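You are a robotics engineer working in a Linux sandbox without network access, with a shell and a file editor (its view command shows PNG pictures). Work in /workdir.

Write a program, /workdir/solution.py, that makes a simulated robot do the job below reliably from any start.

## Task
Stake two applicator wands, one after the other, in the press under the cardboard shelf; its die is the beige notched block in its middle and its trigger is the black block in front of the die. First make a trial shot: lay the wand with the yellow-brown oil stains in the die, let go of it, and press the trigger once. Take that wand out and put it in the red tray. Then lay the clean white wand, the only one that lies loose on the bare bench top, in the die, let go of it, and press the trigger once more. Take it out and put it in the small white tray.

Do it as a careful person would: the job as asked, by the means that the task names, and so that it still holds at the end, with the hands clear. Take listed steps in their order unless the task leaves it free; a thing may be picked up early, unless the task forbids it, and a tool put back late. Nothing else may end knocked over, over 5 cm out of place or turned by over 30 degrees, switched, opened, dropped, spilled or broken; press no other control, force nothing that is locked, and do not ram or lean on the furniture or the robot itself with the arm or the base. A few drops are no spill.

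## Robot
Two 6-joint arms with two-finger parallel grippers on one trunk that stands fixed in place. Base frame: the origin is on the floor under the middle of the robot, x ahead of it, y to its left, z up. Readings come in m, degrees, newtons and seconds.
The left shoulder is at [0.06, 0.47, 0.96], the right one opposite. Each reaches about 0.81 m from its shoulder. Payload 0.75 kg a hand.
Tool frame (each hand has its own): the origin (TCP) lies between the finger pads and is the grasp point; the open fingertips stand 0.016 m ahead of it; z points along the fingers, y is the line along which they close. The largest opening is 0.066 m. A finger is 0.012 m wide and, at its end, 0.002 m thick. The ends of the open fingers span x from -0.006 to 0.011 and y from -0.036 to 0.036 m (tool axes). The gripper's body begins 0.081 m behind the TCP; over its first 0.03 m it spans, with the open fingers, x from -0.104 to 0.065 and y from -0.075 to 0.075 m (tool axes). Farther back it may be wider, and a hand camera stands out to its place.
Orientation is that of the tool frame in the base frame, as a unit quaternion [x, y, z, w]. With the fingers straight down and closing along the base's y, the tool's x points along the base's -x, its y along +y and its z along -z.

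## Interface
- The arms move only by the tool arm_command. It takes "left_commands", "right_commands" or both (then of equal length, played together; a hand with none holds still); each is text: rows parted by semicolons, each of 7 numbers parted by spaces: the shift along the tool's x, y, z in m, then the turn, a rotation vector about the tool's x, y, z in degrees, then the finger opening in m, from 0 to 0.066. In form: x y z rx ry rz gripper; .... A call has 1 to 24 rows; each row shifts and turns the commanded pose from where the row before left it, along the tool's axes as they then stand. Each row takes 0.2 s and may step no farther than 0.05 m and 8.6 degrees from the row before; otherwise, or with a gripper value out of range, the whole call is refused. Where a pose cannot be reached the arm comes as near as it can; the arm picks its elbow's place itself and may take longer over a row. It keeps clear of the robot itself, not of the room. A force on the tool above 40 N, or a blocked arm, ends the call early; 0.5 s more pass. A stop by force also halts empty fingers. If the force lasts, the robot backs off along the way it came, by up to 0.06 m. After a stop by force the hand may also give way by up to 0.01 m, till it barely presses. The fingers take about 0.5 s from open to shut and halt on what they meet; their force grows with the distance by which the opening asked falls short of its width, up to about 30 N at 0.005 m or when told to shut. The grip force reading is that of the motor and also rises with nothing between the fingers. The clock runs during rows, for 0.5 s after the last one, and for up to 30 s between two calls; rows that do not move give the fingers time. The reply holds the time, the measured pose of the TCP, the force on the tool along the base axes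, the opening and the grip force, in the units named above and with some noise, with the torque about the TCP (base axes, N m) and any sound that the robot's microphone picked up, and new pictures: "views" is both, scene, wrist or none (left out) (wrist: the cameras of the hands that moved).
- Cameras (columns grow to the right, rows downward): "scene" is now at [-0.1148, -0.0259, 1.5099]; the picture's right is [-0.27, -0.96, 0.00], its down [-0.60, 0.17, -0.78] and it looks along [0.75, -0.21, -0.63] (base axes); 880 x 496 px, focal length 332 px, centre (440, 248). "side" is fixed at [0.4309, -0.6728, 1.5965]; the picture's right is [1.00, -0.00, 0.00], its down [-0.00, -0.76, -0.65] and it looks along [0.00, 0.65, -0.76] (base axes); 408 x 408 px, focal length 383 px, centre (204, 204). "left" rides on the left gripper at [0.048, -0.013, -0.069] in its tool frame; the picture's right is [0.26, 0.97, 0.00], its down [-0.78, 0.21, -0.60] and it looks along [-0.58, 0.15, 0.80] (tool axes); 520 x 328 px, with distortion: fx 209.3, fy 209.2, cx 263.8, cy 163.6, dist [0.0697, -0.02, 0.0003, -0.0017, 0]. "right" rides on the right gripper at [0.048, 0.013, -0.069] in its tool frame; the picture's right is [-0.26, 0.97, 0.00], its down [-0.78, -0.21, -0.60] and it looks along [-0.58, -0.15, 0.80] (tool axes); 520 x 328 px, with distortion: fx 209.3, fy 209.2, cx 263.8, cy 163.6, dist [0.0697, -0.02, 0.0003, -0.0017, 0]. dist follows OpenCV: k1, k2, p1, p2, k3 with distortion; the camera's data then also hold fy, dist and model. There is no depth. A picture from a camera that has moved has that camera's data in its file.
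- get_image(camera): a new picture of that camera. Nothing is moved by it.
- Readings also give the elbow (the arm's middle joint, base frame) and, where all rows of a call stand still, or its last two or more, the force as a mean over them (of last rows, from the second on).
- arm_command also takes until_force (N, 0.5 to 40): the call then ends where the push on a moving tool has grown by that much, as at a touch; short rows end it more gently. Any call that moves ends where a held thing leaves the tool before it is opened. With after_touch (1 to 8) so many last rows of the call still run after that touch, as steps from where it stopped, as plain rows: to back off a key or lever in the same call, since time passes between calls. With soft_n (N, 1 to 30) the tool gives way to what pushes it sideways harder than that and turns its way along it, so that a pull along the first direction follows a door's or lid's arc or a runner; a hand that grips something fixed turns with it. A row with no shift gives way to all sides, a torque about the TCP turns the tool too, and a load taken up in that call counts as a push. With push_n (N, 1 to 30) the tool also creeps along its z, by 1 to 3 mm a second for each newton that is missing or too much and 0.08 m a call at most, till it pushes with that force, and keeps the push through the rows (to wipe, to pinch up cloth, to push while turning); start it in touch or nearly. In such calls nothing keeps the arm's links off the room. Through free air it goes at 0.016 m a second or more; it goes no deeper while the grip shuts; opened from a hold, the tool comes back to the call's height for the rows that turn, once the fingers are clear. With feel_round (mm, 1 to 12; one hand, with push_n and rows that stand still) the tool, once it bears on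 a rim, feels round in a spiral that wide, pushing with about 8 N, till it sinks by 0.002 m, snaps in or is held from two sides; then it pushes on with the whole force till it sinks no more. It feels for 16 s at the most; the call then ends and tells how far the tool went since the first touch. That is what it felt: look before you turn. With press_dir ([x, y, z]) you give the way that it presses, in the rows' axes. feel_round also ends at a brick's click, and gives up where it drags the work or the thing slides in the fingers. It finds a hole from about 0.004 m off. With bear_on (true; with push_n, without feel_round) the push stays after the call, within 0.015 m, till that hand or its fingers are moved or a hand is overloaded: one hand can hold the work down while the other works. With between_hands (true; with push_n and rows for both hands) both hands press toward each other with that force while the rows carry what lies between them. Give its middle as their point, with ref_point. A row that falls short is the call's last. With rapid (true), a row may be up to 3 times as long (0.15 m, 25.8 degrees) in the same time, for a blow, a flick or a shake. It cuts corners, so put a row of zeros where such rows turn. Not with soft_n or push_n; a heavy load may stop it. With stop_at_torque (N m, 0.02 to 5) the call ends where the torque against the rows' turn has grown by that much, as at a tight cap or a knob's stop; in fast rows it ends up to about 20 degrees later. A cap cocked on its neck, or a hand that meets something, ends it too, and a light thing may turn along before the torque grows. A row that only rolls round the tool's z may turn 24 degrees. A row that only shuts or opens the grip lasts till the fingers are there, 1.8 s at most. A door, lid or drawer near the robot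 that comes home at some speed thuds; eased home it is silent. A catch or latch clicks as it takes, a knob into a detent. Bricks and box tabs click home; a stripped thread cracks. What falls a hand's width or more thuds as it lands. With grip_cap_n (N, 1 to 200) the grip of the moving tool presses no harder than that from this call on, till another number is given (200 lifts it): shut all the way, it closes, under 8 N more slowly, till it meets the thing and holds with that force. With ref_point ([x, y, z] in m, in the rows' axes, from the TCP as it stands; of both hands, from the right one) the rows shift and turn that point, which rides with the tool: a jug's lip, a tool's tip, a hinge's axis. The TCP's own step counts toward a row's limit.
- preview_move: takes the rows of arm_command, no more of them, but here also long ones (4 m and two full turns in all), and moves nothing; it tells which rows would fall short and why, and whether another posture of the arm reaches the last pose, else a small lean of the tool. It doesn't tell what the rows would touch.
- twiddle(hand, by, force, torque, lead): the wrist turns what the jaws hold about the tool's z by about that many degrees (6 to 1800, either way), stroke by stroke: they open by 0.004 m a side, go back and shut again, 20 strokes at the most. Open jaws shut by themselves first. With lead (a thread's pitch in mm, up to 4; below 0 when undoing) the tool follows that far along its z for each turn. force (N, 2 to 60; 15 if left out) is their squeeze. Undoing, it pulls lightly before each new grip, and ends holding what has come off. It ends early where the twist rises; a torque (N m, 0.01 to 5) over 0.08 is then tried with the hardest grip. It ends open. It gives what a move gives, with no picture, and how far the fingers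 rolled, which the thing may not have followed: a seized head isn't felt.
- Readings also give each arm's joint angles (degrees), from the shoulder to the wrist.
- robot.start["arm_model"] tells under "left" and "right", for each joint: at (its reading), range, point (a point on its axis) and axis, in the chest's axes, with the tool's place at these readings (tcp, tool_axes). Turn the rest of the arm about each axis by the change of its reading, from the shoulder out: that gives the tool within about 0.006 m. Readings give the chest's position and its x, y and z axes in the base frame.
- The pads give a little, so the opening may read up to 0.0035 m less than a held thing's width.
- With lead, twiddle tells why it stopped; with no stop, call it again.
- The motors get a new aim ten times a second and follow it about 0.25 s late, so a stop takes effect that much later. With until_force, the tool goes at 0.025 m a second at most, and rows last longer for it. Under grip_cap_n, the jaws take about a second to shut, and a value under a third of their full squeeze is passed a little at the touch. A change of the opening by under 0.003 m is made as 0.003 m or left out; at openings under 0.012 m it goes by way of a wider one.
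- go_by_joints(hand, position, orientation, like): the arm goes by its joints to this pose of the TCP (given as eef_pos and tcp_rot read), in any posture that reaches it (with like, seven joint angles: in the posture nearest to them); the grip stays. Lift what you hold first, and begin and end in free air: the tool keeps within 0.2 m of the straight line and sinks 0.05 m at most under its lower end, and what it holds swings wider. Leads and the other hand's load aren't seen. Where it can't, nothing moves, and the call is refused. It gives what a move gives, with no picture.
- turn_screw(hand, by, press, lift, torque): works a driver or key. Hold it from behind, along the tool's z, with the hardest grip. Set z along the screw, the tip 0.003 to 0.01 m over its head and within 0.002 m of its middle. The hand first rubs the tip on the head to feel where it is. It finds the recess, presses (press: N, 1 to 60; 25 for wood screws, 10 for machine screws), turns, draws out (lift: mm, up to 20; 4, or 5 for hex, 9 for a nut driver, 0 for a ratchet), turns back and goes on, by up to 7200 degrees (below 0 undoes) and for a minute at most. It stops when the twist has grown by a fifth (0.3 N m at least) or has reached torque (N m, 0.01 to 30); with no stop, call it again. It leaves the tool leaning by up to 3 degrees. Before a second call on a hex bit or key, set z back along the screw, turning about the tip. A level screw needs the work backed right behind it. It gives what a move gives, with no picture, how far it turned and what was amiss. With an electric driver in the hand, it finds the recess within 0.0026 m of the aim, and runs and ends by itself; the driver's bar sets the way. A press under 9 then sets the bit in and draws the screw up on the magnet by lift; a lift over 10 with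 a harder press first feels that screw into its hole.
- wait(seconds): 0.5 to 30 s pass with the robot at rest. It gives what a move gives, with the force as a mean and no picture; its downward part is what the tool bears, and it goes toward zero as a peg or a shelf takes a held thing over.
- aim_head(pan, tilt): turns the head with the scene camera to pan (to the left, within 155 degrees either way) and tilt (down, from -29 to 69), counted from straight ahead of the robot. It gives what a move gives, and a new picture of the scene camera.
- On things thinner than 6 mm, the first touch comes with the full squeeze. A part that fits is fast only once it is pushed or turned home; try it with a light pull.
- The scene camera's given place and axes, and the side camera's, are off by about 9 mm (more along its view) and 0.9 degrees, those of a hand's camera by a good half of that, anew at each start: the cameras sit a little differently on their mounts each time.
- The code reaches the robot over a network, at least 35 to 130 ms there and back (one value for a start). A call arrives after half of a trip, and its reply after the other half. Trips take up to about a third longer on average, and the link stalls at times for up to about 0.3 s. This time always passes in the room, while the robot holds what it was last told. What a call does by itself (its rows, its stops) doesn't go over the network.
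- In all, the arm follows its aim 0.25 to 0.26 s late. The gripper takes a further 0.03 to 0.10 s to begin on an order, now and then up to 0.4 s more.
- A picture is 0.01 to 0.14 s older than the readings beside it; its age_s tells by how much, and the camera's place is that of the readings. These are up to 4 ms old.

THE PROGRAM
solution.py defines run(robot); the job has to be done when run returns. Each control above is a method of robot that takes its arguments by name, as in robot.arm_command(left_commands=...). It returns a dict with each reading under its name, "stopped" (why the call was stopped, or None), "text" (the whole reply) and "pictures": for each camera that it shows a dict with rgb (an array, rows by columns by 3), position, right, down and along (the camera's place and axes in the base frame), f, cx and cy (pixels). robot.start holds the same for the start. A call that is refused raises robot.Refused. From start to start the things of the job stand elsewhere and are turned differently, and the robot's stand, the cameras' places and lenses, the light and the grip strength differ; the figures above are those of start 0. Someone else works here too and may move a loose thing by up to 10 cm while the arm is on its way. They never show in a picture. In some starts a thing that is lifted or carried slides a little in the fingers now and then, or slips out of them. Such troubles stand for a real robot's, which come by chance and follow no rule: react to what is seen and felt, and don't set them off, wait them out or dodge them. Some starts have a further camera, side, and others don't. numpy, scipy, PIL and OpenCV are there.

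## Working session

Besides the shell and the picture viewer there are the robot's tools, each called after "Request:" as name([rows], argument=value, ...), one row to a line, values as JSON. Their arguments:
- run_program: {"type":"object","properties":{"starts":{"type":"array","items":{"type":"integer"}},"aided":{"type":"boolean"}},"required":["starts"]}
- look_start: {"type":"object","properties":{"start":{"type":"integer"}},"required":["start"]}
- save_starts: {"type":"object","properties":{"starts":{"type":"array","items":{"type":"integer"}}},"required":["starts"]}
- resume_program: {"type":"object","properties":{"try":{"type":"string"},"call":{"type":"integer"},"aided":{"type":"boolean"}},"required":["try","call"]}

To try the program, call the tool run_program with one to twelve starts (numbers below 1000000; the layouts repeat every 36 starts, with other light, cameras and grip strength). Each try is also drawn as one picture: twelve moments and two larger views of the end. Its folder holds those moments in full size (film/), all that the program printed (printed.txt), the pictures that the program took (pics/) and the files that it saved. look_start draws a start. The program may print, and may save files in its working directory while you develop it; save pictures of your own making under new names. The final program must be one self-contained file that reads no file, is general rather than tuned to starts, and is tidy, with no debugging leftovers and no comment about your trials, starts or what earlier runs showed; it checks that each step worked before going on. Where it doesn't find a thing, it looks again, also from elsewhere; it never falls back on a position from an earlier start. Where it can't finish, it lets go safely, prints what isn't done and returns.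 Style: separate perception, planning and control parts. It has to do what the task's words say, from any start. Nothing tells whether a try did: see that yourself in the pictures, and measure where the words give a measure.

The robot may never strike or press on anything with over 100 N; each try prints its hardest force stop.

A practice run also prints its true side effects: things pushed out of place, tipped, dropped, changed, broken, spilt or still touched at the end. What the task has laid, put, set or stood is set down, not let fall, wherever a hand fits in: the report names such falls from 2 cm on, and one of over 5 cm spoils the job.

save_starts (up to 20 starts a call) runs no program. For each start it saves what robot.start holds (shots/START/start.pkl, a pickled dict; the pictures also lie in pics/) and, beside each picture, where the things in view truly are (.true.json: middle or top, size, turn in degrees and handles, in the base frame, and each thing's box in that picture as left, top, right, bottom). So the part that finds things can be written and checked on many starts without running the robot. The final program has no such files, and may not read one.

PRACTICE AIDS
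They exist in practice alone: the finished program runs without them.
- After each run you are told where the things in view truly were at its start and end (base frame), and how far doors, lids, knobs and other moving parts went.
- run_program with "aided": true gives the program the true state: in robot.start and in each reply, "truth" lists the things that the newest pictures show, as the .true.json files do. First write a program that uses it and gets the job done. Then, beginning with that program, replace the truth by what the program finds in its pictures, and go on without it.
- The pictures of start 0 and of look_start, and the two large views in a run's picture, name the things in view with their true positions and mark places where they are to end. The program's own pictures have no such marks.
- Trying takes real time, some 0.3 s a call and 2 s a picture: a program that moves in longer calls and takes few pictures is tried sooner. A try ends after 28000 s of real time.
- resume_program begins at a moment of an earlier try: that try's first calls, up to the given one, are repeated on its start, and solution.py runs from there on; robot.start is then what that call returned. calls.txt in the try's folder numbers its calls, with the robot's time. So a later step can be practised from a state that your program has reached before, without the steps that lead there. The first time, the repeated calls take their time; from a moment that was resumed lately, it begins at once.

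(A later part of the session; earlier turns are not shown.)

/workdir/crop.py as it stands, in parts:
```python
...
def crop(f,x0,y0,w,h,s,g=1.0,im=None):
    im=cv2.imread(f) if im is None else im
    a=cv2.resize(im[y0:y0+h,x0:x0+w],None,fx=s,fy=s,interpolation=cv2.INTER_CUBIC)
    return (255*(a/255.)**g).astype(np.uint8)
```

Request:
run_program(starts=[72000,72038,72076,72119,72158,72197,72238,72277,72316,72355,72393,72430])

```text
start 72000: the program ran to its end; ended at 604 s after 357 calls; force stops 0; side effects: none; picture: runs/056_start72000/film.png
truly, at the start (base frame, m): oil-stained wand middle [0.465, -0.347, 0.759], turned 0.0 degrees; middle press die top [0.485, -0.043, 0.787], turned -90.0 degrees; middle press trigger middle [0.474, -0.055, 0.785], slid to -0.0 (shut 0.0, open 0.003); reject tray middle [0.594, -0.346, 0.767], turned 159.0 degrees; applicator wand middle [0.495, 0.266, 0.759], turned -71.0 degrees; weighing tray middle [0.6, 0.335, 0.76], turned 0.0 degrees; staking pin middle [0.511, -0.122, 0.796], slid to -0.0 (shut 0.0, open 0.006); flocked tip middle [0.461, 0.255, 0.759], turned -71.0 degrees; masking tape roll middle [0.604, 0.208, 0.803], turned -20.0 degrees; wand stem middle [0.696, 0.119, 0.905], turned 128.0 degrees; flocked tip middle [0.465, -0.382, 0.759], turned 0.0 degrees; wide tape roll middle [0.603, 0.206, 0.772], turned -70.0 degrees; wand stem middle [0.696, 0.002, 0.905], turned 146.0 degrees; wand stem middle [0.708, 0.069, 0.905], turned 118.0 degrees; wand stem middle [0.694, 0.095, 0.905], turned -72.0 degrees; square bottle cap middle [0.485, 0.377, 0.763], turned -42.0 degrees
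truly, at the end (base frame, m): oil-stained wand middle [0.614, -0.36, 0.763], turned -160.0 degrees; middle press die top [0.485, -0.043, 0.787], turned -90.0 degrees; middle press trigger middle [0.474, -0.055, 0.785], slid to -0.0 (shut 0.0, open 0.003); reject tray middle [0.594, -0.346, 0.767], turned 159.0 degrees; applicator wand middle [0.589, 0.343, 0.762], turned 108.0 degrees; weighing tray middle [0.6, 0.335, 0.76], turned 0.0 degrees; square bottle cap middle [0.485, 0.377, 0.763], turned -42.0 degrees; masking tape roll middle [0.604, 0.208, 0.803], turned -20.0 degrees; wide tape roll middle [0.603, 0.206, 0.772], turned -70.0 degrees; flocked tip middle [0.602, -0.327, 0.763], turned -158.0 degrees; staking pin middle [0.511, 0.011, 0.796], slid to -0.0 (shut 0.0, open 0.006); flocked tip middle [0.624, 0.344, 0.758], turned 110.0 degrees; fan head middle [0.542, 0.572, 0.878], turned to -0.0 degrees (shut 0.0, open 45.0); wand stem middle [0.696, 0.119, 0.905], turned 128.0 degrees; fan rotor middle [0.542, 0.578, 0.88], turned to 0.0 degrees (shut 0.0, open 360.0); tissue pack middle [0.617, 0.452, 0.767], turned -8.0 degrees
truly, parts that move: middle press trigger slides from 0 (shut) to 3 (open) mm: -0 at the start, -0 to 3 on the way, -0 at the end; staking pin slides from 0 (shut) to 6 (open) mm: -0 at the start, -0 to 4.9 on the way, -0 at the end; fan head turns from 0 (shut) to 45 (open) degrees: -0 at the start, -0 to -0 on the way, -0 at the end; fan rotor turns from 0 (shut) to 360 (open) degrees: 0 at the start, 0 to 0 on the way, 0 at the end; middle press air lever turns from 90 (shut) to 0 (open) degrees: 0 at the start, 0 to 0 on the way, 0 at the end; fan switch slides from 0 (shut) to 12 (open) mm: 0 at the start, 0 to 0 on the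 way, 0 at the end; stapler arm turns from 0 (shut) to 9 (open) degrees: -0 at the start, -0 to -0 on the way, -0 at the end
both wands are staked and in their trays

start 72038: the program ran to its end; ended at 562 s after 341 calls; force stops 0; side effects: none; picture: runs/056_start72038/film.png
truly, at the start (base frame, m): oil-stained wand middle [0.515, -0.347, 0.759], turned 0.0 degrees; middle press die top [0.535, -0.043, 0.787], turned -90.0 degrees; middle press trigger middle [0.524, -0.055, 0.785], slid to -0.0 (shut 0.0, open 0.003); reject tray middle [0.647, -0.484, 0.767], turned 63.0 degrees; applicator wand middle [0.545, 0.266, 0.759], turned -71.0 degrees; weighing tray middle [0.65, 0.335, 0.76], turned 0.0 degrees; staking pin middle [0.561, -0.122, 0.796], slid to -0.0 (shut 0.0, open 0.006); flocked tip middle [0.511, 0.255, 0.759], turned -71.0 degrees; masking tape roll middle [0.654, 0.208, 0.803], turned -20.0 degrees; square bottle cap middle [0.535, 0.377, 0.763], turned -42.0 degrees; wide tape roll middle [0.653, 0.206, 0.772], turned -70.0 degrees; wand stem middle [0.746, 0.119, 0.905], turned 128.0 degrees; wand stem middle [0.758, 0.069, 0.905], turned 118.0 degrees; wand stem middle [0.744, 0.095, 0.905], turned -72.0 degrees; wand stem middle [0.746, 0.002, 0.905], turned 146.0 degrees
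truly, at the end (base frame, m): oil-stained wand middle [0.648, -0.482, 0.762], turned -114.0 degrees; middle press die top [0.535, -0.043, 0.787], turned -90.0 degrees; middle press trigger middle [0.524, -0.055, 0.785], slid to -0.0 (shut 0.0, open 0.003); reject tray middle [0.647, -0.484, 0.767], turned 63.0 degrees; applicator wand middle [0.676, 0.323, 0.762], turned 84.0 degrees; weighing tray middle [0.68, 0.33, 0.76], turned 3.0 degrees; square bottle cap middle [0.535, 0.377, 0.763], turned -42.0 degrees; masking tape roll middle [0.654, 0.208, 0.803], turned -20.0 degrees; wide tape roll middle [0.653, 0.206, 0.772], turned -70.0 degrees; staking pin middle [0.561, 0.011, 0.796], slid to -0.0 (shut 0.0, open 0.006); fan head middle [0.592, 0.572, 0.878], turned to -0.0 degrees (shut 0.0, open 45.0); wand stem middle [0.746, 0.119, 0.905], turned 128.0 degrees; fan rotor middle [0.592, 0.578, 0.88], turned to 0.0 degrees (shut 0.0, open 360.0); flocked tip middle [0.71, 0.316, 0.758], turned 84.0 degrees; tissue pack middle [0.667, 0.452, 0.767], turned -8.0 degrees; wand stem middle [0.744, 0.095, 0.905], turned -72.0 degrees
truly, parts that move: middle press trigger slides from 0 (shut) to 3 (open) mm: -0 at the start, -0 to 2.6 on the way, -0 at the end; staking pin slides from 0 (shut) to 6 (open) mm: -0 at the start, -0 to 5 on the way, -0 at the end; fan head turns from 0 (shut) to 45 (open) degrees: -0 at the start, -0 to -0 on the way, -0 at the end; fan rotor turns from 0 (shut) to 360 (open) degrees: 0 at the start, 0 to 0 on the way, 0 at the end; middle press air lever turns from 90 (shut) to 0 (open) degrees: 0 at the start, 0 to 0 on the way, 0 at the end; fan switch slides from 0 (shut) to 12 (open) mm: 0 at the start, 0 to 0 on the way, 0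 at the end
both wands are staked and in their trays

start 72076: the program ran to its end; ended at 630 s after 419 calls; force stops 0; side effects: none; picture: runs/056_start72076/film.png
truly, at the start (base frame, m): oil-stained wand middle [0.465, -0.247, 0.759], turned 0.0 degrees; middle press die top [0.485, 0.057, 0.787], turned -90.0 degrees; middle press trigger middle [0.474, 0.045, 0.785], slid to -0.0 (shut 0.0, open 0.003); reject tray middle [0.584, -0.36, 0.767], turned -56.0 degrees; applicator wand middle [0.495, 0.366, 0.759], turned -71.0 degrees; weighing tray middle [0.622, 0.421, 0.76], turned 179.0 degrees; staking pin middle [0.511, -0.022, 0.796], slid to -0.0 (shut 0.0, open 0.006); staking pin middle [0.511, 0.111, 0.796], slid to -0.0 (shut 0.0, open 0.006); flocked tip middle [0.461, 0.355, 0.759], turned -71.0 degrees; wand stem middle [0.696, 0.102, 0.905], turned 146.0 degrees; wand stem middle [0.696, 0.219, 0.905], turned 128.0 degrees; masking tape roll middle [0.604, 0.308, 0.803], turned -20.0 degrees; wand stem middle [0.708, 0.169, 0.905], turned 118.0 degrees; wand stem middle [0.694, 0.195, 0.905], turned -72.0 degrees; wand stem middle [0.721, 0.101, 0.905], turned 178.0 degrees; wide tape roll middle [0.603, 0.306, 0.772], turned -70.0 degrees
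truly, at the end (base frame, m): oil-stained wand middle [0.591, -0.357, 0.762], turned 68.0 degrees; middle press die top [0.485, 0.057, 0.787], turned -90.0 degrees; middle press trigger middle [0.474, 0.045, 0.785], slid to -0.0 (shut 0.0, open 0.003); reject tray middle [0.584, -0.36, 0.767], turned -56.0 degrees; applicator wand middle [0.619, 0.422, 0.763], turned -110.0 degrees; weighing tray middle [0.622, 0.421, 0.76], turned 179.0 degrees; square bottle cap middle [0.485, 0.477, 0.763], turned -42.0 degrees; masking tape roll middle [0.604, 0.308, 0.803], turned -20.0 degrees; wide tape roll middle [0.603, 0.306, 0.772], turned -70.0 degrees; staking pin middle [0.511, 0.111, 0.796], slid to -0.0 (shut 0.0, open 0.006); wand stem middle [0.696, 0.219, 0.905], turned 128.0 degrees; fan head middle [0.542, 0.672, 0.878], turned to -0.0 degrees (shut 0.0, open 45.0); fan rotor middle [0.542, 0.678, 0.88], turned to 0.0 degrees (shut 0.0, open 360.0); flocked tip middle [0.652, 0.411, 0.763], turned -108.0 degrees; wand stem middle [0.694, 0.195, 0.905], turned -72.0 degrees; tissue pack middle [0.617, 0.552, 0.767], turned -8.0 degrees
truly, parts that move: middle press trigger slides from 0 (shut) to 3 (open) mm: -0 at the start, -0 to 2.4 on the way, -0 at the end; staking pin slides from 0 (shut) to 6 (open) mm: -0 at the start, -0 to 4.9 on the way, -0 at the end; fan head turns from 0 (shut) to 45 (open) degrees: -0 at the start, -0 to -0 on the way, -0 at the end; fan rotor turns from 0 (shut) to 360 (open) degrees: 0 at the start, 0 to 0 on the way, 0 at the end; middle press air lever turns from 90 (shut) to 0 (open) degrees: 0 at the start, 0 to 0 on the way, 0 at the end; fan switch slides from 0 (shut) to 12 (open) mm: 0 at the start, 0 to 0 on the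 way, 0 at the end
both wands are staked and in their trays

start 72119: the program ran to its end; ended at 548 s after 357 calls; force stops 0; side effects: none; picture: runs/056_start72119/film.png
truly, at the start (base frame, m): oil-stained wand middle [0.515, -0.397, 0.759], turned 0.0 degrees; middle press die top [0.535, -0.093, 0.787], turned -90.0 degrees; middle press trigger middle [0.524, -0.105, 0.785], slid to -0.0 (shut 0.0, open 0.003); reject tray middle [0.612, -0.439, 0.767], turned 84.0 degrees; applicator wand middle [0.545, 0.216, 0.759], turned -71.0 degrees; weighing tray middle [0.65, 0.285, 0.76], turned 0.0 degrees; staking pin middle [0.561, -0.172, 0.796], slid to -0.0 (shut 0.0, open 0.006); flocked tip middle [0.511, 0.205, 0.759], turned -71.0 degrees
truly, at the end (base frame, m): oil-stained wand middle [0.603, -0.461, 0.763], turned 64.0 degrees; middle press die top [0.535, -0.093, 0.787], turned -90.0 degrees; middle press trigger middle [0.524, -0.105, 0.785], slid to -0.0 (shut 0.0, open 0.003); reject tray middle [0.612, -0.439, 0.767], turned 84.0 degrees; applicator wand middle [0.641, 0.286, 0.762], turned 97.0 degrees; weighing tray middle [0.65, 0.285, 0.76], turned 0.0 degrees; square bottle cap middle [0.535, 0.327, 0.763], turned -42.0 degrees; masking tape roll middle [0.654, 0.158, 0.803], turned -20.0 degrees; wide tape roll middle [0.653, 0.156, 0.772], turned -70.0 degrees; staking pin middle [0.561, -0.039, 0.796], slid to -0.0 (shut 0.0, open 0.006); flocked tip middle [0.676, 0.28, 0.758], turned 98.0 degrees; fan head middle [0.592, 0.522, 0.878], turned to -0.0 degrees (shut 0.0, open 45.0); wand stem middle [0.746, 0.069, 0.905], turned 128.0 degrees; fan rotor middle [0.592, 0.528, 0.88], turned to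 0.0 degrees (shut 0.0, open 360.0); tissue pack middle [0.667, 0.402, 0.767], turned -8.0 degrees; wand stem middle [0.744, 0.045, 0.905], turned -72.0 degrees
truly, parts that move: middle press trigger slides from 0 (shut) to 3 (open) mm: -0 at the start, -0 to 3 on the way, -0 at the end; staking pin slides from 0 (shut) to 6 (open) mm: -0 at the start, -0 to 4.9 on the way, -0 at the end; fan head turns from 0 (shut) to 45 (open) degrees: -0 at the start, -0 to -0 on the way, -0 at the end; fan rotor turns from 0 (shut) to 360 (open) degrees: 0 at the start, 0 to 0 on the way, 0 at the end; middle press air lever turns from 90 (shut) to 0 (open) degrees: 0 at the start, 0 to 0 on the way, 0 at the end; fan switch slides from 0 (shut) to 12 (open) mm: 0 at the start, 0 to 0 on the way, 0 at the end
both wands are staked and in their trays

start 72158: the program ran to its end; ended at 566 s after 322 calls; force stops 0; side effects: none; picture: runs/056_start72158/film.png
truly, at the start (base frame, m): oil-stained wand middle [0.465, -0.347, 0.759], turned 0.0 degrees; middle press die top [0.485, -0.043, 0.787], turned -90.0 degrees; middle press trigger middle [0.474, -0.055, 0.785], slid to -0.0 (shut 0.0, open 0.003); reject tray middle [0.623, -0.435, 0.767], turned 64.0 degrees; applicator wand middle [0.495, 0.266, 0.759], turned -71.0 degrees; weighing tray middle [0.618, 0.326, 0.76], turned 174.0 degrees; flocked tip middle [0.461, 0.255, 0.759], turned -71.0 degrees; staking pin middle [0.511, 0.011, 0.796], slid to -0.0 (shut 0.0, open 0.006); staking pin middle [0.511, -0.122, 0.796], slid to -0.0 (shut 0.0, open 0.006); masking tape roll middle [0.604, 0.208, 0.803], turned -20.0 degrees; flocked tip middle [0.465, -0.382, 0.759], turned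 0.0 degrees; wide tape roll middle [0.603, 0.206, 0.772], turned -70.0 degrees; wand stem middle [0.696, 0.119, 0.905], turned 128.0 degrees; square bottle cap middle [0.485, 0.377, 0.763], turned -42.0 degrees; wand stem middle [0.708, 0.069, 0.905], turned 118.0 degrees; wand stem middle [0.694, 0.095, 0.905], turned -72.0 degrees
truly, at the end (base frame, m): middle press die top [0.485, -0.043, 0.787], turned -90.0 degrees; middle press trigger middle [0.474, -0.055, 0.785], slid to -0.0 (shut 0.0, open 0.003); reject tray middle [0.623, -0.435, 0.767], turned 64.0 degrees; applicator wand middle [0.606, 0.319, 0.763], turned 83.0 degrees; weighing tray middle [0.618, 0.326, 0.76], turned 174.0 degrees; square bottle cap middle [0.485, 0.377, 0.763], turned -42.0 degrees; masking tape roll middle [0.604, 0.208, 0.803], turned -20.0 degrees; wide tape roll middle [0.603, 0.206, 0.772], turned -70.0 degrees; staking pin middle [0.511, 0.011, 0.796], slid to -0.0 (shut 0.0, open 0.006); wand stem middle [0.696, 0.119, 0.905], turned 128.0 degrees; flocked tip middle [0.64, 0.315, 0.763], turned 83.0 degrees; fan head middle [0.542, 0.572, 0.878], turned to -0.0 degrees (shut 0.0, open 45.0); fan rotor middle [0.542, 0.578, 0.88], turned to 0.0 degrees (shut 0.0, open 360.0); wand stem middle [0.694, 0.095, 0.905], turned -72.0 degrees; tissue pack middle [0.617, 0.452, 0.767], turned -8.0 degrees; wand stem middle [0.708, 0.069, 0.905], turned 118.0 degrees
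truly, parts that move: middle press trigger slides from 0 (shut) to 3 (open) mm: -0 at the start, -0 to 2.3 on the way, -0 at the end; staking pin slides from 0 (shut) to 6 (open) mm: -0 at the start, -0 to 4.9 on the way, -0 at the end; fan head turns from 0 (shut) to 45 (open) degrees: -0 at the start, -0 to -0 on the way, -0 at the end; fan rotor turns from 0 (shut) to 360 (open) degrees: 0 at the start, 0 to 0 on the way, 0 at the end; middle press air lever turns from 90 (shut) to 0 (open) degrees: 0 at the start, 0 to 0 on the way, 0 at the end; fan switch slides from 0 (shut) to 12 (open) mm: 0 at the start, 0 to 0 on the way, 0 at the end
both wands are staked and in their trays

start 72197: the program ran to its end; ended at 536 s after 323 calls; force stops 0; side effects: none; picture: runs/056_start72197/film.png
truly, at the start (base frame, m): oil-stained wand middle [0.515, -0.297, 0.759], turned 0.0 degrees; middle press die top [0.535, 0.007, 0.787], turned -90.0 degrees; middle press trigger middle [0.524, -0.005, 0.785], slid to -0.0 (shut 0.0, open 0.003); reject tray middle [0.682, -0.401, 0.767], turned 176.0 degrees; applicator wand middle [0.545, 0.316, 0.759], turned -71.0 degrees; weighing tray middle [0.65, 0.385, 0.76], turned 0.0 degrees; staking pin middle [0.561, 0.061, 0.796], slid to -0.0 (shut 0.0, open 0.006); flocked tip middle [0.511, 0.305, 0.759], turned -71.0 degrees; staking pin middle [0.561, -0.072, 0.796], slid to -0.0 (shut 0.0, open 0.006); masking tape roll middle [0.654, 0.258, 0.803], turned -20.0 degrees; wand stem middle [0.746, 0.169, 0.905], turned 128.0 degrees
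truly, at the end (base frame, m): middle press die top [0.535, 0.007, 0.787], turned -90.0 degrees; middle press trigger middle [0.524, -0.005, 0.785], slid to -0.0 (shut 0.0, open 0.003); reject tray middle [0.682, -0.401, 0.767], turned 176.0 degrees; applicator wand middle [0.644, 0.38, 0.763], turned 75.0 degrees; weighing tray middle [0.65, 0.385, 0.76], turned 0.0 degrees; square bottle cap middle [0.535, 0.427, 0.763], turned -42.0 degrees; masking tape roll middle [0.654, 0.258, 0.803], turned -20.0 degrees; wide tape roll middle [0.653, 0.256, 0.772], turned -70.0 degrees; staking pin middle [0.561, 0.061, 0.796], slid to -0.0 (shut 0.0, open 0.006); flocked tip middle [0.678, 0.37, 0.763], turned 75.0 degrees; wand stem middle [0.746, 0.169, 0.905], turned 128.0 degrees; fan head middle [0.592, 0.622, 0.878], turned to -0.0 degrees (shut 0.0, open 45.0); fan rotor middle [0.592, 0.628, 0.88], turned to 0.0 degrees (shut 0.0, open 360.0); wand stem middle [0.744, 0.145, 0.905], turned -72.0 degrees; tissue pack middle [0.667, 0.502, 0.767], turned -8.0 degrees; wand stem middle [0.758, 0.119, 0.905], turned 118.0 degrees
truly, parts that move: middle press trigger slides from 0 (shut) to 3 (open) mm: -0 at the start, -0 to 3 on the way, -0 at the end; staking pin slides from 0 (shut) to 6 (open) mm: -0 at the start, -0 to 4.9 on the way, -0 at the end; fan head turns from 0 (shut) to 45 (open) degrees: -0 at the start, -0 to -0 on the way, -0 at the end; fan rotor turns from 0 (shut) to 360 (open) degrees: 0 at the start, 0 to 0 on the way, 0 at the end; middle press air lever turns from 90 (shut) to 0 (open) degrees: 0 at the start, 0 to 0 on the way, 0 at the end; fan switch slides from 0 (shut) to 12 (open) mm: 0 at the start, 0 to 0 on the way, 0 at the end
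both wands are staked and in their trays

start 72238: the program ran to its end; ended at 632 s after 355 calls; force stops 0; side effects: none; picture: runs/056_start72238/film.png
truly, at the start (base frame, m): oil-stained wand middle [0.515, -0.347, 0.759], turned 0.0 degrees; middle press die top [0.535, -0.043, 0.787], turned -90.0 degrees; middle press trigger middle [0.524, -0.055, 0.785], slid to -0.0 (shut 0.0, open 0.003); reject tray middle [0.609, -0.352, 0.767], turned -77.0 degrees; applicator wand middle [0.544, 0.266, 0.759], turned -71.0 degrees; weighing tray middle [0.65, 0.335, 0.76], turned 0.0 degrees; staking pin middle [0.561, 0.011, 0.796], slid to -0.0 (shut 0.0, open 0.006); flocked tip middle [0.511, 0.255, 0.759], turned -71.0 degrees; masking tape roll middle [0.654, 0.208, 0.803], turned -20.0 degrees; wide tape roll middle [0.653, 0.206, 0.772], turned -70.0 degrees; wand stem middle [0.746, 0.119, 0.905], turned 128.0 degrees; square bottle cap middle [0.535, 0.377, 0.763], turned -42.0 degrees; wand stem middle [0.746, 0.002, 0.905], turned 146.0 degrees; wand stem middle [0.758, 0.07, 0.905], turned 118.0 degrees; wand stem middle [0.744, 0.095, 0.905], turned -72.0 degrees
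truly, at the end (base frame, m): oil-stained wand middle [0.624, -0.35, 0.762], turned -166.0 degrees; middle press die top [0.535, -0.043, 0.787], turned -90.0 degrees; middle press trigger middle [0.524, -0.055, 0.785], slid to -0.0 (shut 0.0, open 0.003); reject tray middle [0.609, -0.352, 0.767], turned -77.0 degrees; applicator wand middle [0.646, 0.319, 0.762], turned 98.0 degrees; weighing tray middle [0.65, 0.335, 0.76], turned 0.0 degrees; square bottle cap middle [0.535, 0.377, 0.763], turned -42.0 degrees; masking tape roll middle [0.654, 0.208, 0.803], turned -20.0 degrees; wide tape roll middle [0.653, 0.206, 0.772], turned -70.0 degrees; staking pin middle [0.561, 0.011, 0.796], slid to -0.0 (shut 0.0, open 0.006); flocked tip middle [0.68, 0.313, 0.758], turned 99.0 degrees; wand stem middle [0.746, 0.119, 0.905], turned 128.0 degrees; fan head middle [0.592, 0.572, 0.878], turned to -0.0 degrees (shut 0.0, open 45.0); fan rotor middle [0.592, 0.578, 0.88], turned to 0.0 degrees (shut 0.0, open 360.0); wand stem middle [0.744, 0.095, 0.905], turned -72.0 degrees; tissue pack middle [0.667, 0.452, 0.767], turned -8.0 degrees
truly, parts that move: middle press trigger slides from 0 (shut) to 3 (open) mm: -0 at the start, -0 to 2.6 on the way, -0 at the end; staking pin slides from 0 (shut) to 6 (open) mm: -0 at the start, -0 to 4.9 on the way, -0 at the end; fan head turns from 0 (shut) to 45 (open) degrees: -0 at the start, -0 to -0 on the way, -0 at the end; fan rotor turns from 0 (shut) to 360 (open) degrees: 0 at the start, 0 to 0 on the way, 0 at the end; middle press air lever turns from 90 (shut) to 0 (open) degrees: 0 at the start, 0 to 0 on the way, 0 at the end; fan switch slides from 0 (shut) to 12 (open) mm: 0 at the start, 0 to 0 on the way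, 0 at the end
both wands are staked and in their trays

start 72277: the program ran to its end; ended at 902 s after 406 calls; force stops 0; side effects: none; picture: runs/056_start72277/film.png
truly, at the start (base frame, m): oil-stained wand middle [0.465, -0.347, 0.759], turned 0.0 degrees; middle press die top [0.485, -0.043, 0.787], turned -90.0 degrees; middle press trigger middle [0.474, -0.055, 0.785], slid to -0.0 (shut 0.0, open 0.003); reject tray middle [0.663, -0.481, 0.767], turned -86.0 degrees; applicator wand middle [0.495, 0.266, 0.759], turned -71.0 degrees; weighing tray middle [0.6, 0.335, 0.76], turned 0.0 degrees; flocked tip middle [0.461, 0.255, 0.759], turned -71.0 degrees; masking tape roll middle [0.604, 0.208, 0.803], turned -20.0 degrees; wide tape roll middle [0.603, 0.206, 0.772], turned -70.0 degrees; wand stem middle [0.696, 0.119, 0.905], turned 128.0 degrees; square bottle cap middle [0.485, 0.377, 0.763], turned -42.0 degrees; wand stem middle [0.708, 0.069, 0.905], turned 118.0 degrees; wand stem middle [0.694, 0.095, 0.905], turned -72.0 degrees; wand stem middle [0.696, 0.002, 0.905], turned 146.0 degrees; staking pin middle [0.511, -0.122, 0.796], slid to -0.0 (shut 0.0, open 0.006); wand stem middle [0.752, 0.047, 0.905], turned 86.0 degrees
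truly, at the end (base frame, m): oil-stained wand middle [0.659, -0.458, 0.763], turned 54.0 degrees; middle press die top [0.485, -0.043, 0.787], turned -90.0 degrees; middle press trigger middle [0.474, -0.055, 0.785], slid to -0.0 (shut 0.0, open 0.003); reject tray middle [0.663, -0.481, 0.767], turned -86.0 degrees; applicator wand middle [0.37, -0.001, 0.462], turned -91.0 degrees; weighing tray middle [0.6, 0.335, 0.76], turned 0.0 degrees; square bottle cap middle [0.485, 0.377, 0.763], turned -42.0 degrees; masking tape roll middle [0.604, 0.208, 0.803], turned -20.0 degrees; staking pin middle [0.511, -0.122, 0.796], slid to -0.0 (shut 0.0, open 0.006); wide tape roll middle [0.603, 0.206, 0.772], turned -70.0 degrees; staking pin middle [0.511, 0.011, 0.796], slid to -0.0 (shut 0.0, open 0.006); wand stem middle [0.696, 0.119, 0.905], turned 128.0 degrees; fan head middle [0.542, 0.572, 0.878], turned to -0.0 degrees (shut 0.0, open 45.0); fan rotor middle [0.542, 0.578, 0.88], turned to 0.0 degrees (shut 0.0, open 360.0); wand stem middle [0.694, 0.095, 0.905], turned -72.0 degrees; tissue pack middle [0.617, 0.452, 0.767], turned -8.0 degrees
truly, parts that move: middle press trigger slides from 0 (shut) to 3 (open) mm: -0 at the start, -0 to 2.9 on the way, -0 at the end; staking pin slides from 0 (shut) to 6 (open) mm: -0 at the start, -0 to 6 on the way, -0 at the end; fan head turns from 0 (shut) to 45 (open) degrees: -0 at the start, -0 to -0 on the way, -0 at the end; fan rotor turns from 0 (shut) to 360 (open) degrees: 0 at the start, 0 to 0 on the way, 0 at the end; middle press air lever turns from 90 (shut) to 0 (open) degrees: 0 at the start, 0 to 0 on the way, 0 at the end; fan switch slides from 0 (shut) to 12 (open) mm: 0 at the start, 0 to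 0 on the way, 0 at the end; stapler arm turns from 0 (shut) to 9 (open) degrees: -0 at the start, -0 to -0 on the way, -0 at the end
clean wand: the wand was not found
clean wand: the wand was not found
clean wand: the wand was not found
clean wand: the wand was not found
clean wand: the wand was not found
clean wand: the wand was not found
clean wand: the wand was not found
clean wand: the wand was not found
not done: put the clean wand in the white tray

start 72316: the program ran to its end; ended at 507 s after 311 calls; force stops 0; side effects: none; picture: runs/056_start72316/film.png
truly, at the start (base frame, m): oil-stained wand middle [0.465, -0.297, 0.759], turned 0.0 degrees; middle press die top [0.485, 0.007, 0.787], turned -90.0 degrees; middle press trigger middle [0.474, -0.005, 0.785], slid to -0.0 (shut 0.0, open 0.003); reject tray middle [0.574, -0.428, 0.767], turned 9.0 degrees; applicator wand middle [0.495, 0.316, 0.759], turned -71.0 degrees; weighing tray middle [0.652, 0.375, 0.76], turned -6.0 degrees; staking pin middle [0.511, 0.061, 0.796], slid to -0.0 (shut 0.0, open 0.006); staking pin middle [0.511, -0.072, 0.796], slid to -0.0 (shut 0.0, open 0.006); flocked tip middle [0.461, 0.305, 0.759], turned -71.0 degrees; masking tape roll middle [0.604, 0.258, 0.803], turned -20.0 degrees; wand stem middle [0.696, 0.169, 0.905], turned 128.0 degrees; wand stem middle [0.708, 0.119, 0.905], turned 118.0 degrees; wand stem middle [0.696, 0.052, 0.905], turned 146.0 degrees; wide tape roll middle [0.603, 0.256, 0.772], turned -70.0 degrees; wand stem middle [0.694, 0.145, 0.905], turned -72.0 degrees; square bottle cap middle [0.485, 0.427, 0.763], turned -42.0 degrees
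truly, at the end (base frame, m): oil-stained wand middle [0.574, -0.446, 0.762], turned 97.0 degrees; middle press die top [0.485, 0.007, 0.787], turned -90.0 degrees; middle press trigger middle [0.474, -0.005, 0.785], slid to -0.0 (shut 0.0, open 0.003); reject tray middle [0.574, -0.428, 0.767], turned 9.0 degrees; applicator wand middle [0.638, 0.364, 0.763], turned 70.0 degrees; weighing tray middle [0.652, 0.375, 0.76], turned -6.0 degrees; square bottle cap middle [0.485, 0.427, 0.763], turned -42.0 degrees; masking tape roll middle [0.604, 0.258, 0.803], turned -20.0 degrees; wide tape roll middle [0.603, 0.256, 0.772], turned -70.0 degrees; staking pin middle [0.511, 0.061, 0.796], slid to -0.0 (shut 0.0, open 0.006); wand stem middle [0.696, 0.169, 0.905], turned 128.0 degrees; fan head middle [0.542, 0.622, 0.878], turned to -0.0 degrees (shut 0.0, open 45.0); wand stem middle [0.694, 0.145, 0.905], turned -72.0 degrees; flocked tip middle [0.671, 0.352, 0.763], turned 70.0 degrees; tissue pack middle [0.617, 0.502, 0.767], turned -8.0 degrees; wand stem middle [0.708, 0.119, 0.905], turned 118.0 degrees
truly, parts that move: middle press trigger slides from 0 (shut) to 3 (open) mm: -0 at the start, -0 to 2.8 on the way, -0 at the end; staking pin slides from 0 (shut) to 6 (open) mm: -0 at the start, -0 to 4.9 on the way, -0 at the end; fan head turns from 0 (shut) to 45 (open) degrees: -0 at the start, -0 to -0 on the way, -0 at the end; fan rotor turns from 0 (shut) to 360 (open) degrees: 0 at the start, 0 to 0 on the way, 0 at the end; middle press air lever turns from 90 (shut) to 0 (open) degrees: 0 at the start, 0 to 0 on the way, 0 at the end; fan switch slides from 0 (shut) to 12 (open) mm: 0 at the start, 0 to 0 on the way, 0 at the end; stapler arm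 turns from 0 (shut) to 9 (open) degrees: -0 at the start, -0 to -0 on the way, -0 at the end
both wands are staked and in their trays

start 72355: the program ran to its end; ended at 568 s after 364 calls; force stops 0; side effects: none; picture: runs/056_start72355/film.png
truly, at the start (base frame, m): oil-stained wand middle [0.515, -0.397, 0.759], turned 0.0 degrees; middle press die top [0.535, -0.093, 0.787], turned -90.0 degrees; middle press trigger middle [0.524, -0.105, 0.785], slid to -0.0 (shut 0.0, open 0.003); reject tray middle [0.644, -0.401, 0.767], turned 146.0 degrees; applicator wand middle [0.545, 0.216, 0.759], turned -71.0 degrees; weighing tray middle [0.65, 0.285, 0.76], turned 0.0 degrees; staking pin middle [0.561, -0.172, 0.796], slid to -0.0 (shut 0.0, open 0.006); flocked tip middle [0.511, 0.205, 0.759], turned -71.0 degrees; masking tape roll middle [0.654, 0.158, 0.803], turned -20.0 degrees; square bottle cap middle [0.535, 0.327, 0.763], turned -42.0 degrees; wide tape roll middle [0.653, 0.156, 0.772], turned -70.0 degrees; wand stem middle [0.746, 0.069, 0.905], turned 128.0 degrees; wand stem middle [0.758, 0.019, 0.905], turned 118.0 degrees; wand stem middle [0.746, -0.048, 0.905], turned 146.0 degrees; wand stem middle [0.744, 0.045, 0.905], turned -72.0 degrees
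truly, at the end (base frame, m): oil-stained wand middle [0.665, -0.403, 0.763], turned -159.0 degrees; middle press die top [0.535, -0.093, 0.787], turned -90.0 degrees; middle press trigger middle [0.524, -0.105, 0.785], slid to -0.0 (shut 0.0, open 0.003); reject tray middle [0.644, -0.401, 0.767], turned 146.0 degrees; applicator wand middle [0.641, 0.285, 0.763], turned 80.0 degrees; weighing tray middle [0.65, 0.285, 0.76], turned 0.0 degrees; square bottle cap middle [0.535, 0.327, 0.763], turned -42.0 degrees; masking tape roll middle [0.654, 0.158, 0.803], turned -20.0 degrees; wide tape roll middle [0.653, 0.156, 0.772], turned -70.0 degrees; staking pin middle [0.561, -0.039, 0.796], slid to -0.0 (shut 0.0, open 0.006); flocked tip middle [0.675, 0.279, 0.763], turned 79.0 degrees; wand stem middle [0.746, 0.069, 0.905], turned 128.0 degrees; fan head middle [0.592, 0.522, 0.878], turned to -0.0 degrees (shut 0.0, open 45.0); fan rotor middle [0.592, 0.528, 0.88], turned to 0.0 degrees (shut 0.0, open 360.0); tissue pack middle [0.667, 0.402, 0.767], turned -8.0 degrees; wand stem middle [0.744, 0.045, 0.905], turned -72.0 degrees
truly, parts that move: middle press trigger slides from 0 (shut) to 3 (open) mm: -0 at the start, -0 to 2.4 on the way, -0 at the end; staking pin slides from 0 (shut) to 6 (open) mm: -0 at the start, -0 to 5 on the way, -0 at the end; fan head turns from 0 (shut) to 45 (open) degrees: -0 at the start, -0 to -0 on the way, -0 at the end; fan rotor turns from 0 (shut) to 360 (open) degrees: 0 at the start, 0 to 0 on the way, 0 at the end; middle press air lever turns from 90 (shut) to 0 (open) degrees: 0 at the start, 0 to 0 on the way, 0 at the end; fan switch slides from 0 (shut) to 12 (open) mm: 0 at the start, 0 to 0 on the way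, 0 at the end
both wands are staked and in their trays

start 72393: the program ran to its end; ended at 552 s after 326 calls; force stops 0; side effects: none; picture: runs/056_start72393/film.png
truly, at the start (base frame, m): oil-stained wand middle [0.465, -0.247, 0.759], turned 0.0 degrees; middle press die top [0.485, 0.057, 0.787], turned -90.0 degrees; middle press trigger middle [0.474, 0.045, 0.785], slid to -0.0 (shut 0.0, open 0.003); reject tray middle [0.625, -0.29, 0.767], turned -167.0 degrees; applicator wand middle [0.495, 0.366, 0.759], turned -71.0 degrees; weighing tray middle [0.6, 0.435, 0.76], turned 0.0 degrees; flocked tip middle [0.461, 0.355, 0.759], turned -71.0 degrees; wand stem middle [0.696, 0.219, 0.905], turned 128.0 degrees; staking pin middle [0.511, -0.022, 0.796], slid to -0.0 (shut 0.0, open 0.006); masking tape roll middle [0.604, 0.308, 0.803], turned -20.0 degrees; wand stem middle [0.708, 0.169, 0.905], turned 118.0 degrees; wand stem middle [0.694, 0.195, 0.905], turned -72.0 degrees; wand stem middle [0.696, 0.102, 0.905], turned 146.0 degrees; wide tape roll middle [0.603, 0.306, 0.772], turned -70.0 degrees; wand stem middle [0.721, 0.101, 0.905], turned 178.0 degrees; plastic bag middle [0.731, 0.111, 0.912]
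truly, at the end (base frame, m): oil-stained wand middle [0.631, -0.309, 0.762], turned 106.0 degrees; middle press die top [0.485, 0.057, 0.787], turned -90.0 degrees; middle press trigger middle [0.474, 0.045, 0.785], slid to -0.0 (shut 0.0, open 0.003); reject tray middle [0.625, -0.29, 0.767], turned -167.0 degrees; applicator wand middle [0.591, 0.429, 0.763], turned 70.0 degrees; weighing tray middle [0.6, 0.435, 0.76], turned 0.0 degrees; square bottle cap middle [0.485, 0.477, 0.763], turned -42.0 degrees; masking tape roll middle [0.604, 0.308, 0.803], turned -20.0 degrees; wide tape roll middle [0.603, 0.306, 0.772], turned -70.0 degrees; staking pin middle [0.511, 0.111, 0.796], slid to -0.0 (shut 0.0, open 0.006); flocked tip middle [0.624, 0.417, 0.763], turned 72.0 degrees; wand stem middle [0.696, 0.219, 0.905], turned 128.0 degrees; fan head middle [0.542, 0.672, 0.878], turned to -0.0 degrees (shut 0.0, open 45.0); fan rotor middle [0.542, 0.678, 0.88], turned to 0.0 degrees (shut 0.0, open 360.0); wand stem middle [0.694, 0.195, 0.905], turned -72.0 degrees; tissue pack middle [0.617, 0.552, 0.767], turned -8.0 degrees
truly, parts that move: middle press trigger slides from 0 (shut) to 3 (open) mm: -0 at the start, -0 to 3 on the way, -0 at the end; staking pin slides from 0 (shut) to 6 (open) mm: -0 at the start, -0 to 4.9 on the way, -0 at the end; fan head turns from 0 (shut) to 45 (open) degrees: -0 at the start, -0 to -0 on the way, -0 at the end; fan rotor turns from 0 (shut) to 360 (open) degrees: 0 at the start, 0 to 0 on the way, 0 at the end; middle press air lever turns from 90 (shut) to 0 (open) degrees: 0 at the start, 0 to 0 on the way, 0 at the end; fan switch slides from 0 (shut) to 12 (open) mm: 0 at the start, 0 to 0 on the way, 0 at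 the end
both wands are staked and in their trays

start 72430: the program ran to its end; ended at 592 s after 335 calls; force stops 0; side effects: none; picture: runs/056_start72430/film.png
truly, at the start (base frame, m): oil-stained wand middle [0.465, -0.347, 0.759], turned 0.0 degrees; middle press die top [0.485, -0.043, 0.787], turned -90.0 degrees; middle press trigger middle [0.474, -0.055, 0.785], slid to -0.0 (shut 0.0, open 0.003); reject tray middle [0.607, -0.369, 0.767], turned 119.0 degrees; applicator wand middle [0.494, 0.266, 0.759], turned -71.0 degrees; weighing tray middle [0.618, 0.334, 0.76], turned 3.0 degrees; staking pin middle [0.511, -0.122, 0.796], slid to -0.0 (shut 0.0, open 0.006); wand stem middle [0.696, 0.002, 0.905], turned 146.0 degrees; wand stem middle [0.721, 0.001, 0.905], turned 178.0 degrees; wand stem middle [0.708, 0.07, 0.905], turned 118.0 degrees; plastic bag middle [0.731, 0.011, 0.912]; cardboard sheet middle [0.737, -0.012, 0.892], turned -90.0 degrees; flocked tip middle [0.461, 0.255, 0.759], turned -71.0 degrees; cardboard sheet middle [0.737, -0.01, 0.885], turned -90.0 degrees; cardboard sheet middle [0.737, -0.008, 0.878], turned -90.0 degrees; wand stem middle [0.737, 0.011, 0.905], turned -155.0 degrees
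truly, at the end (base frame, m): oil-stained wand middle [0.615, -0.365, 0.763], turned -172.0 degrees; middle press die top [0.485, -0.043, 0.787], turned -90.0 degrees; middle press trigger middle [0.474, -0.055, 0.785], slid to -0.0 (shut 0.0, open 0.003); reject tray middle [0.607, -0.369, 0.767], turned 119.0 degrees; applicator wand middle [0.608, 0.329, 0.763], turned -106.0 degrees; weighing tray middle [0.618, 0.334, 0.76], turned 3.0 degrees; square bottle cap middle [0.485, 0.377, 0.763], turned -42.0 degrees; masking tape roll middle [0.604, 0.208, 0.803], turned -20.0 degrees; wide tape roll middle [0.603, 0.206, 0.772], turned -70.0 degrees; staking pin middle [0.511, 0.011, 0.796], slid to -0.0 (shut 0.0, open 0.006); wand stem middle [0.696, 0.119, 0.905], turned 128.0 degrees; fan head middle [0.542, 0.572, 0.878], turned to -0.0 degrees (shut 0.0, open 45.0); flocked tip middle [0.641, 0.32, 0.763], turned -106.0 degrees; fan rotor middle [0.542, 0.578, 0.88], turned to 0.0 degrees (shut 0.0, open 360.0); tissue pack middle [0.617, 0.452, 0.767], turned -8.0 degrees; wand stem middle [0.694, 0.095, 0.905], turned -72.0 degrees
truly, parts that move: middle press trigger slides from 0 (shut) to 3 (open) mm: -0 at the start, -0 to 2.4 on the way, -0 at the end; staking pin slides from 0 (shut) to 6 (open) mm: -0 at the start, -0 to 4.9 on the way, -0 at the end; fan head turns from 0 (shut) to 45 (open) degrees: -0 at the start, -0 to -0 on the way, -0 at the end; fan rotor turns from 0 (shut) to 360 (open) degrees: 0 at the start, 0 to 0 on the way, 0 at the end; middle press air lever turns from 90 (shut) to 0 (open) degrees: 0 at the start, 0 to 0 on the way, 0 at the end; fan switch slides from 0 (shut) to 12 (open) mm: 0 at the start, 0 to 0 on the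 way, 0 at the end; stapler arm turns from 0 (shut) to 9 (open) degrees: -0 at the start, -0 to -0 on the way, -0 at the end
both wands are staked and in their trays
```

```bash
cd /workdir; ls runs/056_start72277 runs/056_start72277/pics | head -150 | tr '\n' ' '; grep -n -i "click\|thud\|heard" runs/056_start72277/calls.txt | cut -c1-200; sed -n 1,3p runs/056_start72277/calls.txt | cut -c1-300; cat endv.py
```

```text
runs/056_start72277: calls.txt film film.png pics printed.txt solution.py  runs/056_start72277/pics: 000_left.json 000_left.png 000_right.json 000_right.png 000_scene.json 000_scene.png 000_side.json 000_side.png 009_right.json 009_right.png 011_right.json 011_right.png 014_right.json 014_right.png 017_right.json 017_right.png 019_right.json 019_right.png 023_right.json 023_right.png 025_right.json 025_right.png 030_right.json 030_right.png 034_right.json 034_right.png 037_right.json 037_right.png 045_right.json 045_right.png 066_right.json 066_right.png 072_right.json 072_right.png 077_right.json 077_right.png 082_right.json 082_right.png 088_right.json 088_right.png 095_right.json 095_right.png 099_right.json 099_right.png 101_right.json 101_right.png 104_right.json 104_right.png 109_right.json 109_right.png 120_right.json 120_right.png 122_right.json 122_right.png 127_right.json 127_right.png 148_right.json 148_right.png 153_right.json 153_right.png 158_right.json 158_right.png 162_right.json 162_right.png 168_right.json 168_right.png 171_right.json 171_right.png 173_right.json 173_right.png 188_right.json 188_right.png 190_right.json 190_right.png 196_left.json 196_left.png 198_left.json 198_left.png 201_left.json 201_left.png 203_left.json 203_left.png 205_left.json 205_left.png 208_left.json 208_left.png 210_left.json 210_left.png 214_left.json 214_left.png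 218_left.json 218_left.png 223_left.json 223_left.png 229_left.json 229_left.png 249_left.json 249_left.png 251_left.json 251_left.png 255_left.json 255_left.png 259_left.json 259_left.png 262_left.json 262_left.png 268_left.json 268_left.png 270_left.json 270_left.png 272_left.json 272_left.png 276_left.json 276_left.png 279_left.json 279_left.png 290_left.json 290_left.png 294_right.json 294_right.png 298_right.json 298_right.png 318_left.json 318_left.png 320_left.json 320_left.png 323_left.json 323_left.png 325_left.json 325_left.png 327_left.json 327_left.png 329_left.json 329_left.png 332_left.json 332_left.png 336_left.json 336_left.png 338_left.json 338_left.png 341_left.json 1 3.2 s arm_command
2 6.0 s arm_command
3 11.4 s arm_command
import sys,glob
from PIL import Image
# last two pictures of the right camera over the red tray, last of the left, and a zoom of the film's frame with the second press
rows=[]
for r in sys.argv[1:]:
    d=glob.glob('runs/'+r)[0]
    R=sorted(glob.glob(d+'/pics/*_right.png')); L=sorted(glob.glob(d+'/pics/*_left.png'))
    firstL=int(L[1].split('/')[-1][:3])
    R1=[f for f in R if int(f.split('/')[-1][:3])<firstL]
    rows.append([R1[-1],R[-1],L[-1]])
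W,H=416,262
im=Image.new('RGB',(3*W,H*len(rows)))
for i,r in enumerate(rows):
    for j,f in enumerate(r): im.paste(Image.open(f).convert('RGB').resize((W,H),Image.LANCZOS),(j*W,i*H))
im.save('tmp/endv.png')
```

View /workdir/runs/056_start72277/film.png

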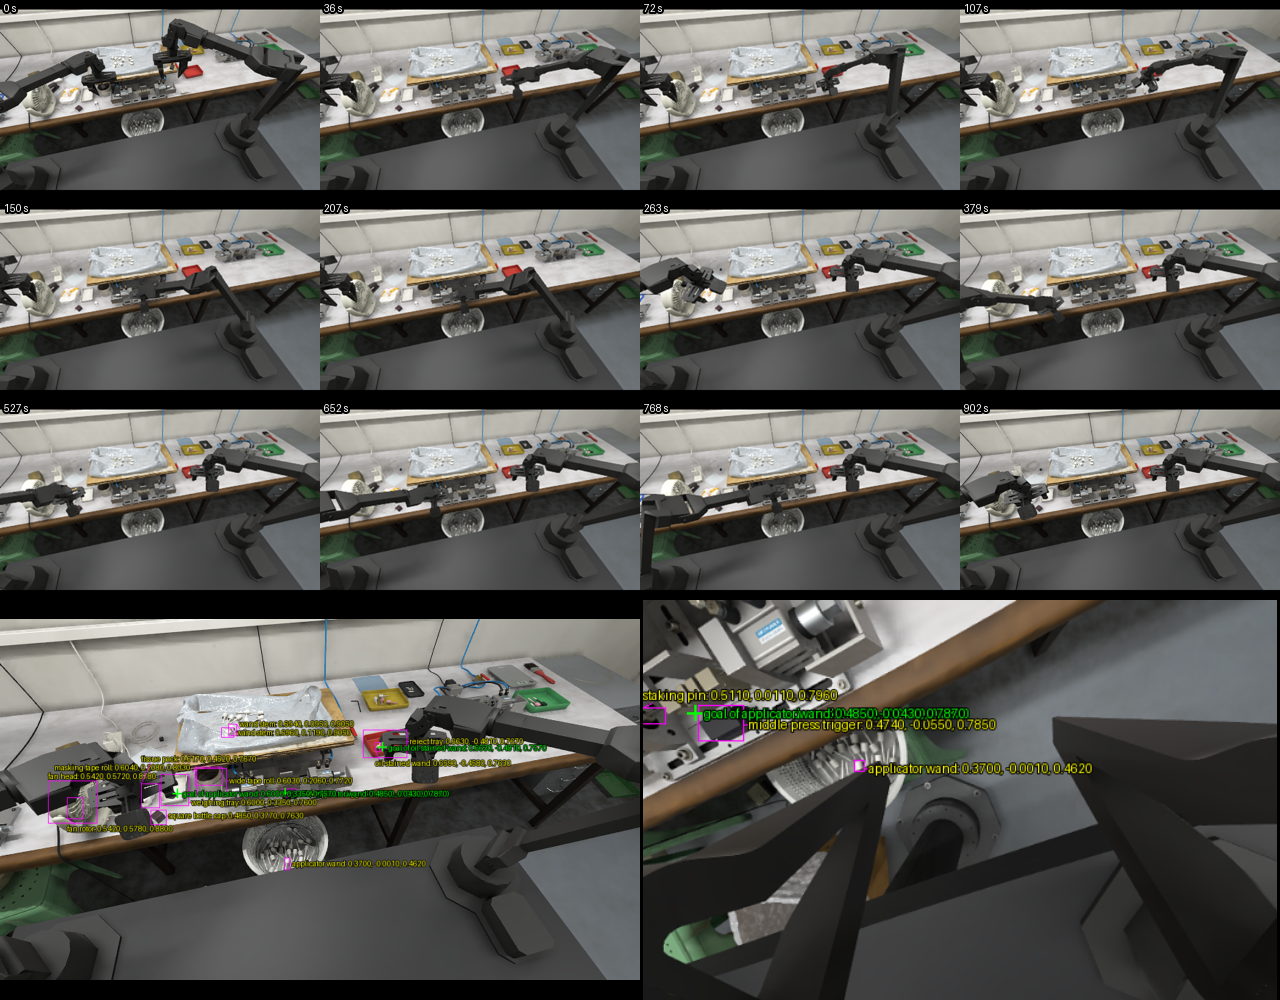

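```bash
cd /workdir; python3 - <<'E'
from PIL import Image
d='runs/056_start72277/pics/'
fs=['276_left','279_left','290_left','294_right','298_right','318_left']
im=Image.new('RGB',(3*520,2*480))
for i,f in enumerate(fs):
    a=Image.open(d+f+'.png').convert('RGB'); x0=150 if 'left' in f else 160
    im.paste(a.crop((x0,40,x0+217,240)).resize((520,480),Image.LANCZOS),((i%3)*520,(i//3)*480))
im.save('tmp/seq.png')
E
sed -n 286,320p runs/056_start72277/calls.txt | tr '\n' ';'; grep -n "def in_die" -A14 src/*.py; cat runs/056_start72277/pics/298_right.json | head -c 900
```

```text
286 505.9 s arm_command;287 506.7 s arm_command;288 512.2 s arm_command;289 513.2 s arm_command;290 514.9 s arm_command;291 515.7 s arm_command;292 520.6 s arm_command;293 521.4 s arm_command;294 527.2 s arm_command;295 528.0 s arm_command;296 535.1 s arm_command;297 535.9 s arm_command;298 541.8 s arm_command;299 542.6 s arm_command;300 549.9 s arm_command;301 550.7 s arm_command;302 556.8 s arm_command;303 557.6 s arm_command;304 563.4 s arm_command;305 564.4 s arm_command;306 566.1 s arm_command;307 566.9 s arm_command;308 572.0 s arm_command;309 572.8 s arm_command;310 578.3 s arm_command;311 579.1 s arm_command;312 585.6 s arm_command;313 586.4 s arm_command;314 592.5 s arm_command;315 593.3 s arm_command;316 600.4 s arm_command;317 601.2 s arm_command;318 607.7 s arm_command;319 608.5 s arm_command;320 613.8 s arm_command;src/3_planning.py:69:def in_die(wand, behind=12 * MM, askew=7 * DEG):
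src/3_planning.py-70-    """Whether a wand lies in the notch, at most that far behind the back stop and that much askew."""
src/3_planning.py-71-    return (LAID[0, 3] - wand[0, 3] < behind and abs(transform(wand, (40 * MM, 0, 0))[1]) < 2.5 * MM
src/3_planning.py-72-            and abs(heading(wand)) < askew and abs(dip_of(wand)) < 3 * DEG)
src/3_planning.py-73-
src/3_planning.py-74-
src/3_planning.py-75-def hold_of(pitch, reverse=False):
src/3_planning.py-76-    """A wand's pose in the tool when its cap is taken with the fingers leaning by pitch."""
src/3_planning.py-77-    turn = attitude(0, pitch)
src/3_planning.py-78-    spot = np.array([6 * MM * np.sin(pitch), 0, np.ptp(FINGER_SPAN) / 2 * abs(np.sin(pitch)) - GRIP_DEPTH])
src/3_planning.py-79-    return inv(frame(rot_z(np.pi * reverse)) @ frame(turn, spot - turn @ (np.mean(FINGER_SPAN), 0, FINGER_END)))
src/3_planning.py-80-
src/3_planning.py-81-
src/3_planning.py-82-def resting(spot, dip, height):
src/3_planning.py-83-    """A wand's pose at a spot with its tip dipped and its lowest point at this height."""
{"position": [0.4712, -0.0814, 0.91], "right": [-0.1816, -0.969, -0.1678], "down": [-0.979, 0.1619, 0.1248], "along": [-0.0938, 0.1869, -0.9779], "f": 209.3, "cx": 263.8, "cy": 163.6, "fy": 209.2, "dist": [0.0697, -0.02, 0.0003, -0.0017, 0], "model": "radial", "age_s": 0.023}
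```

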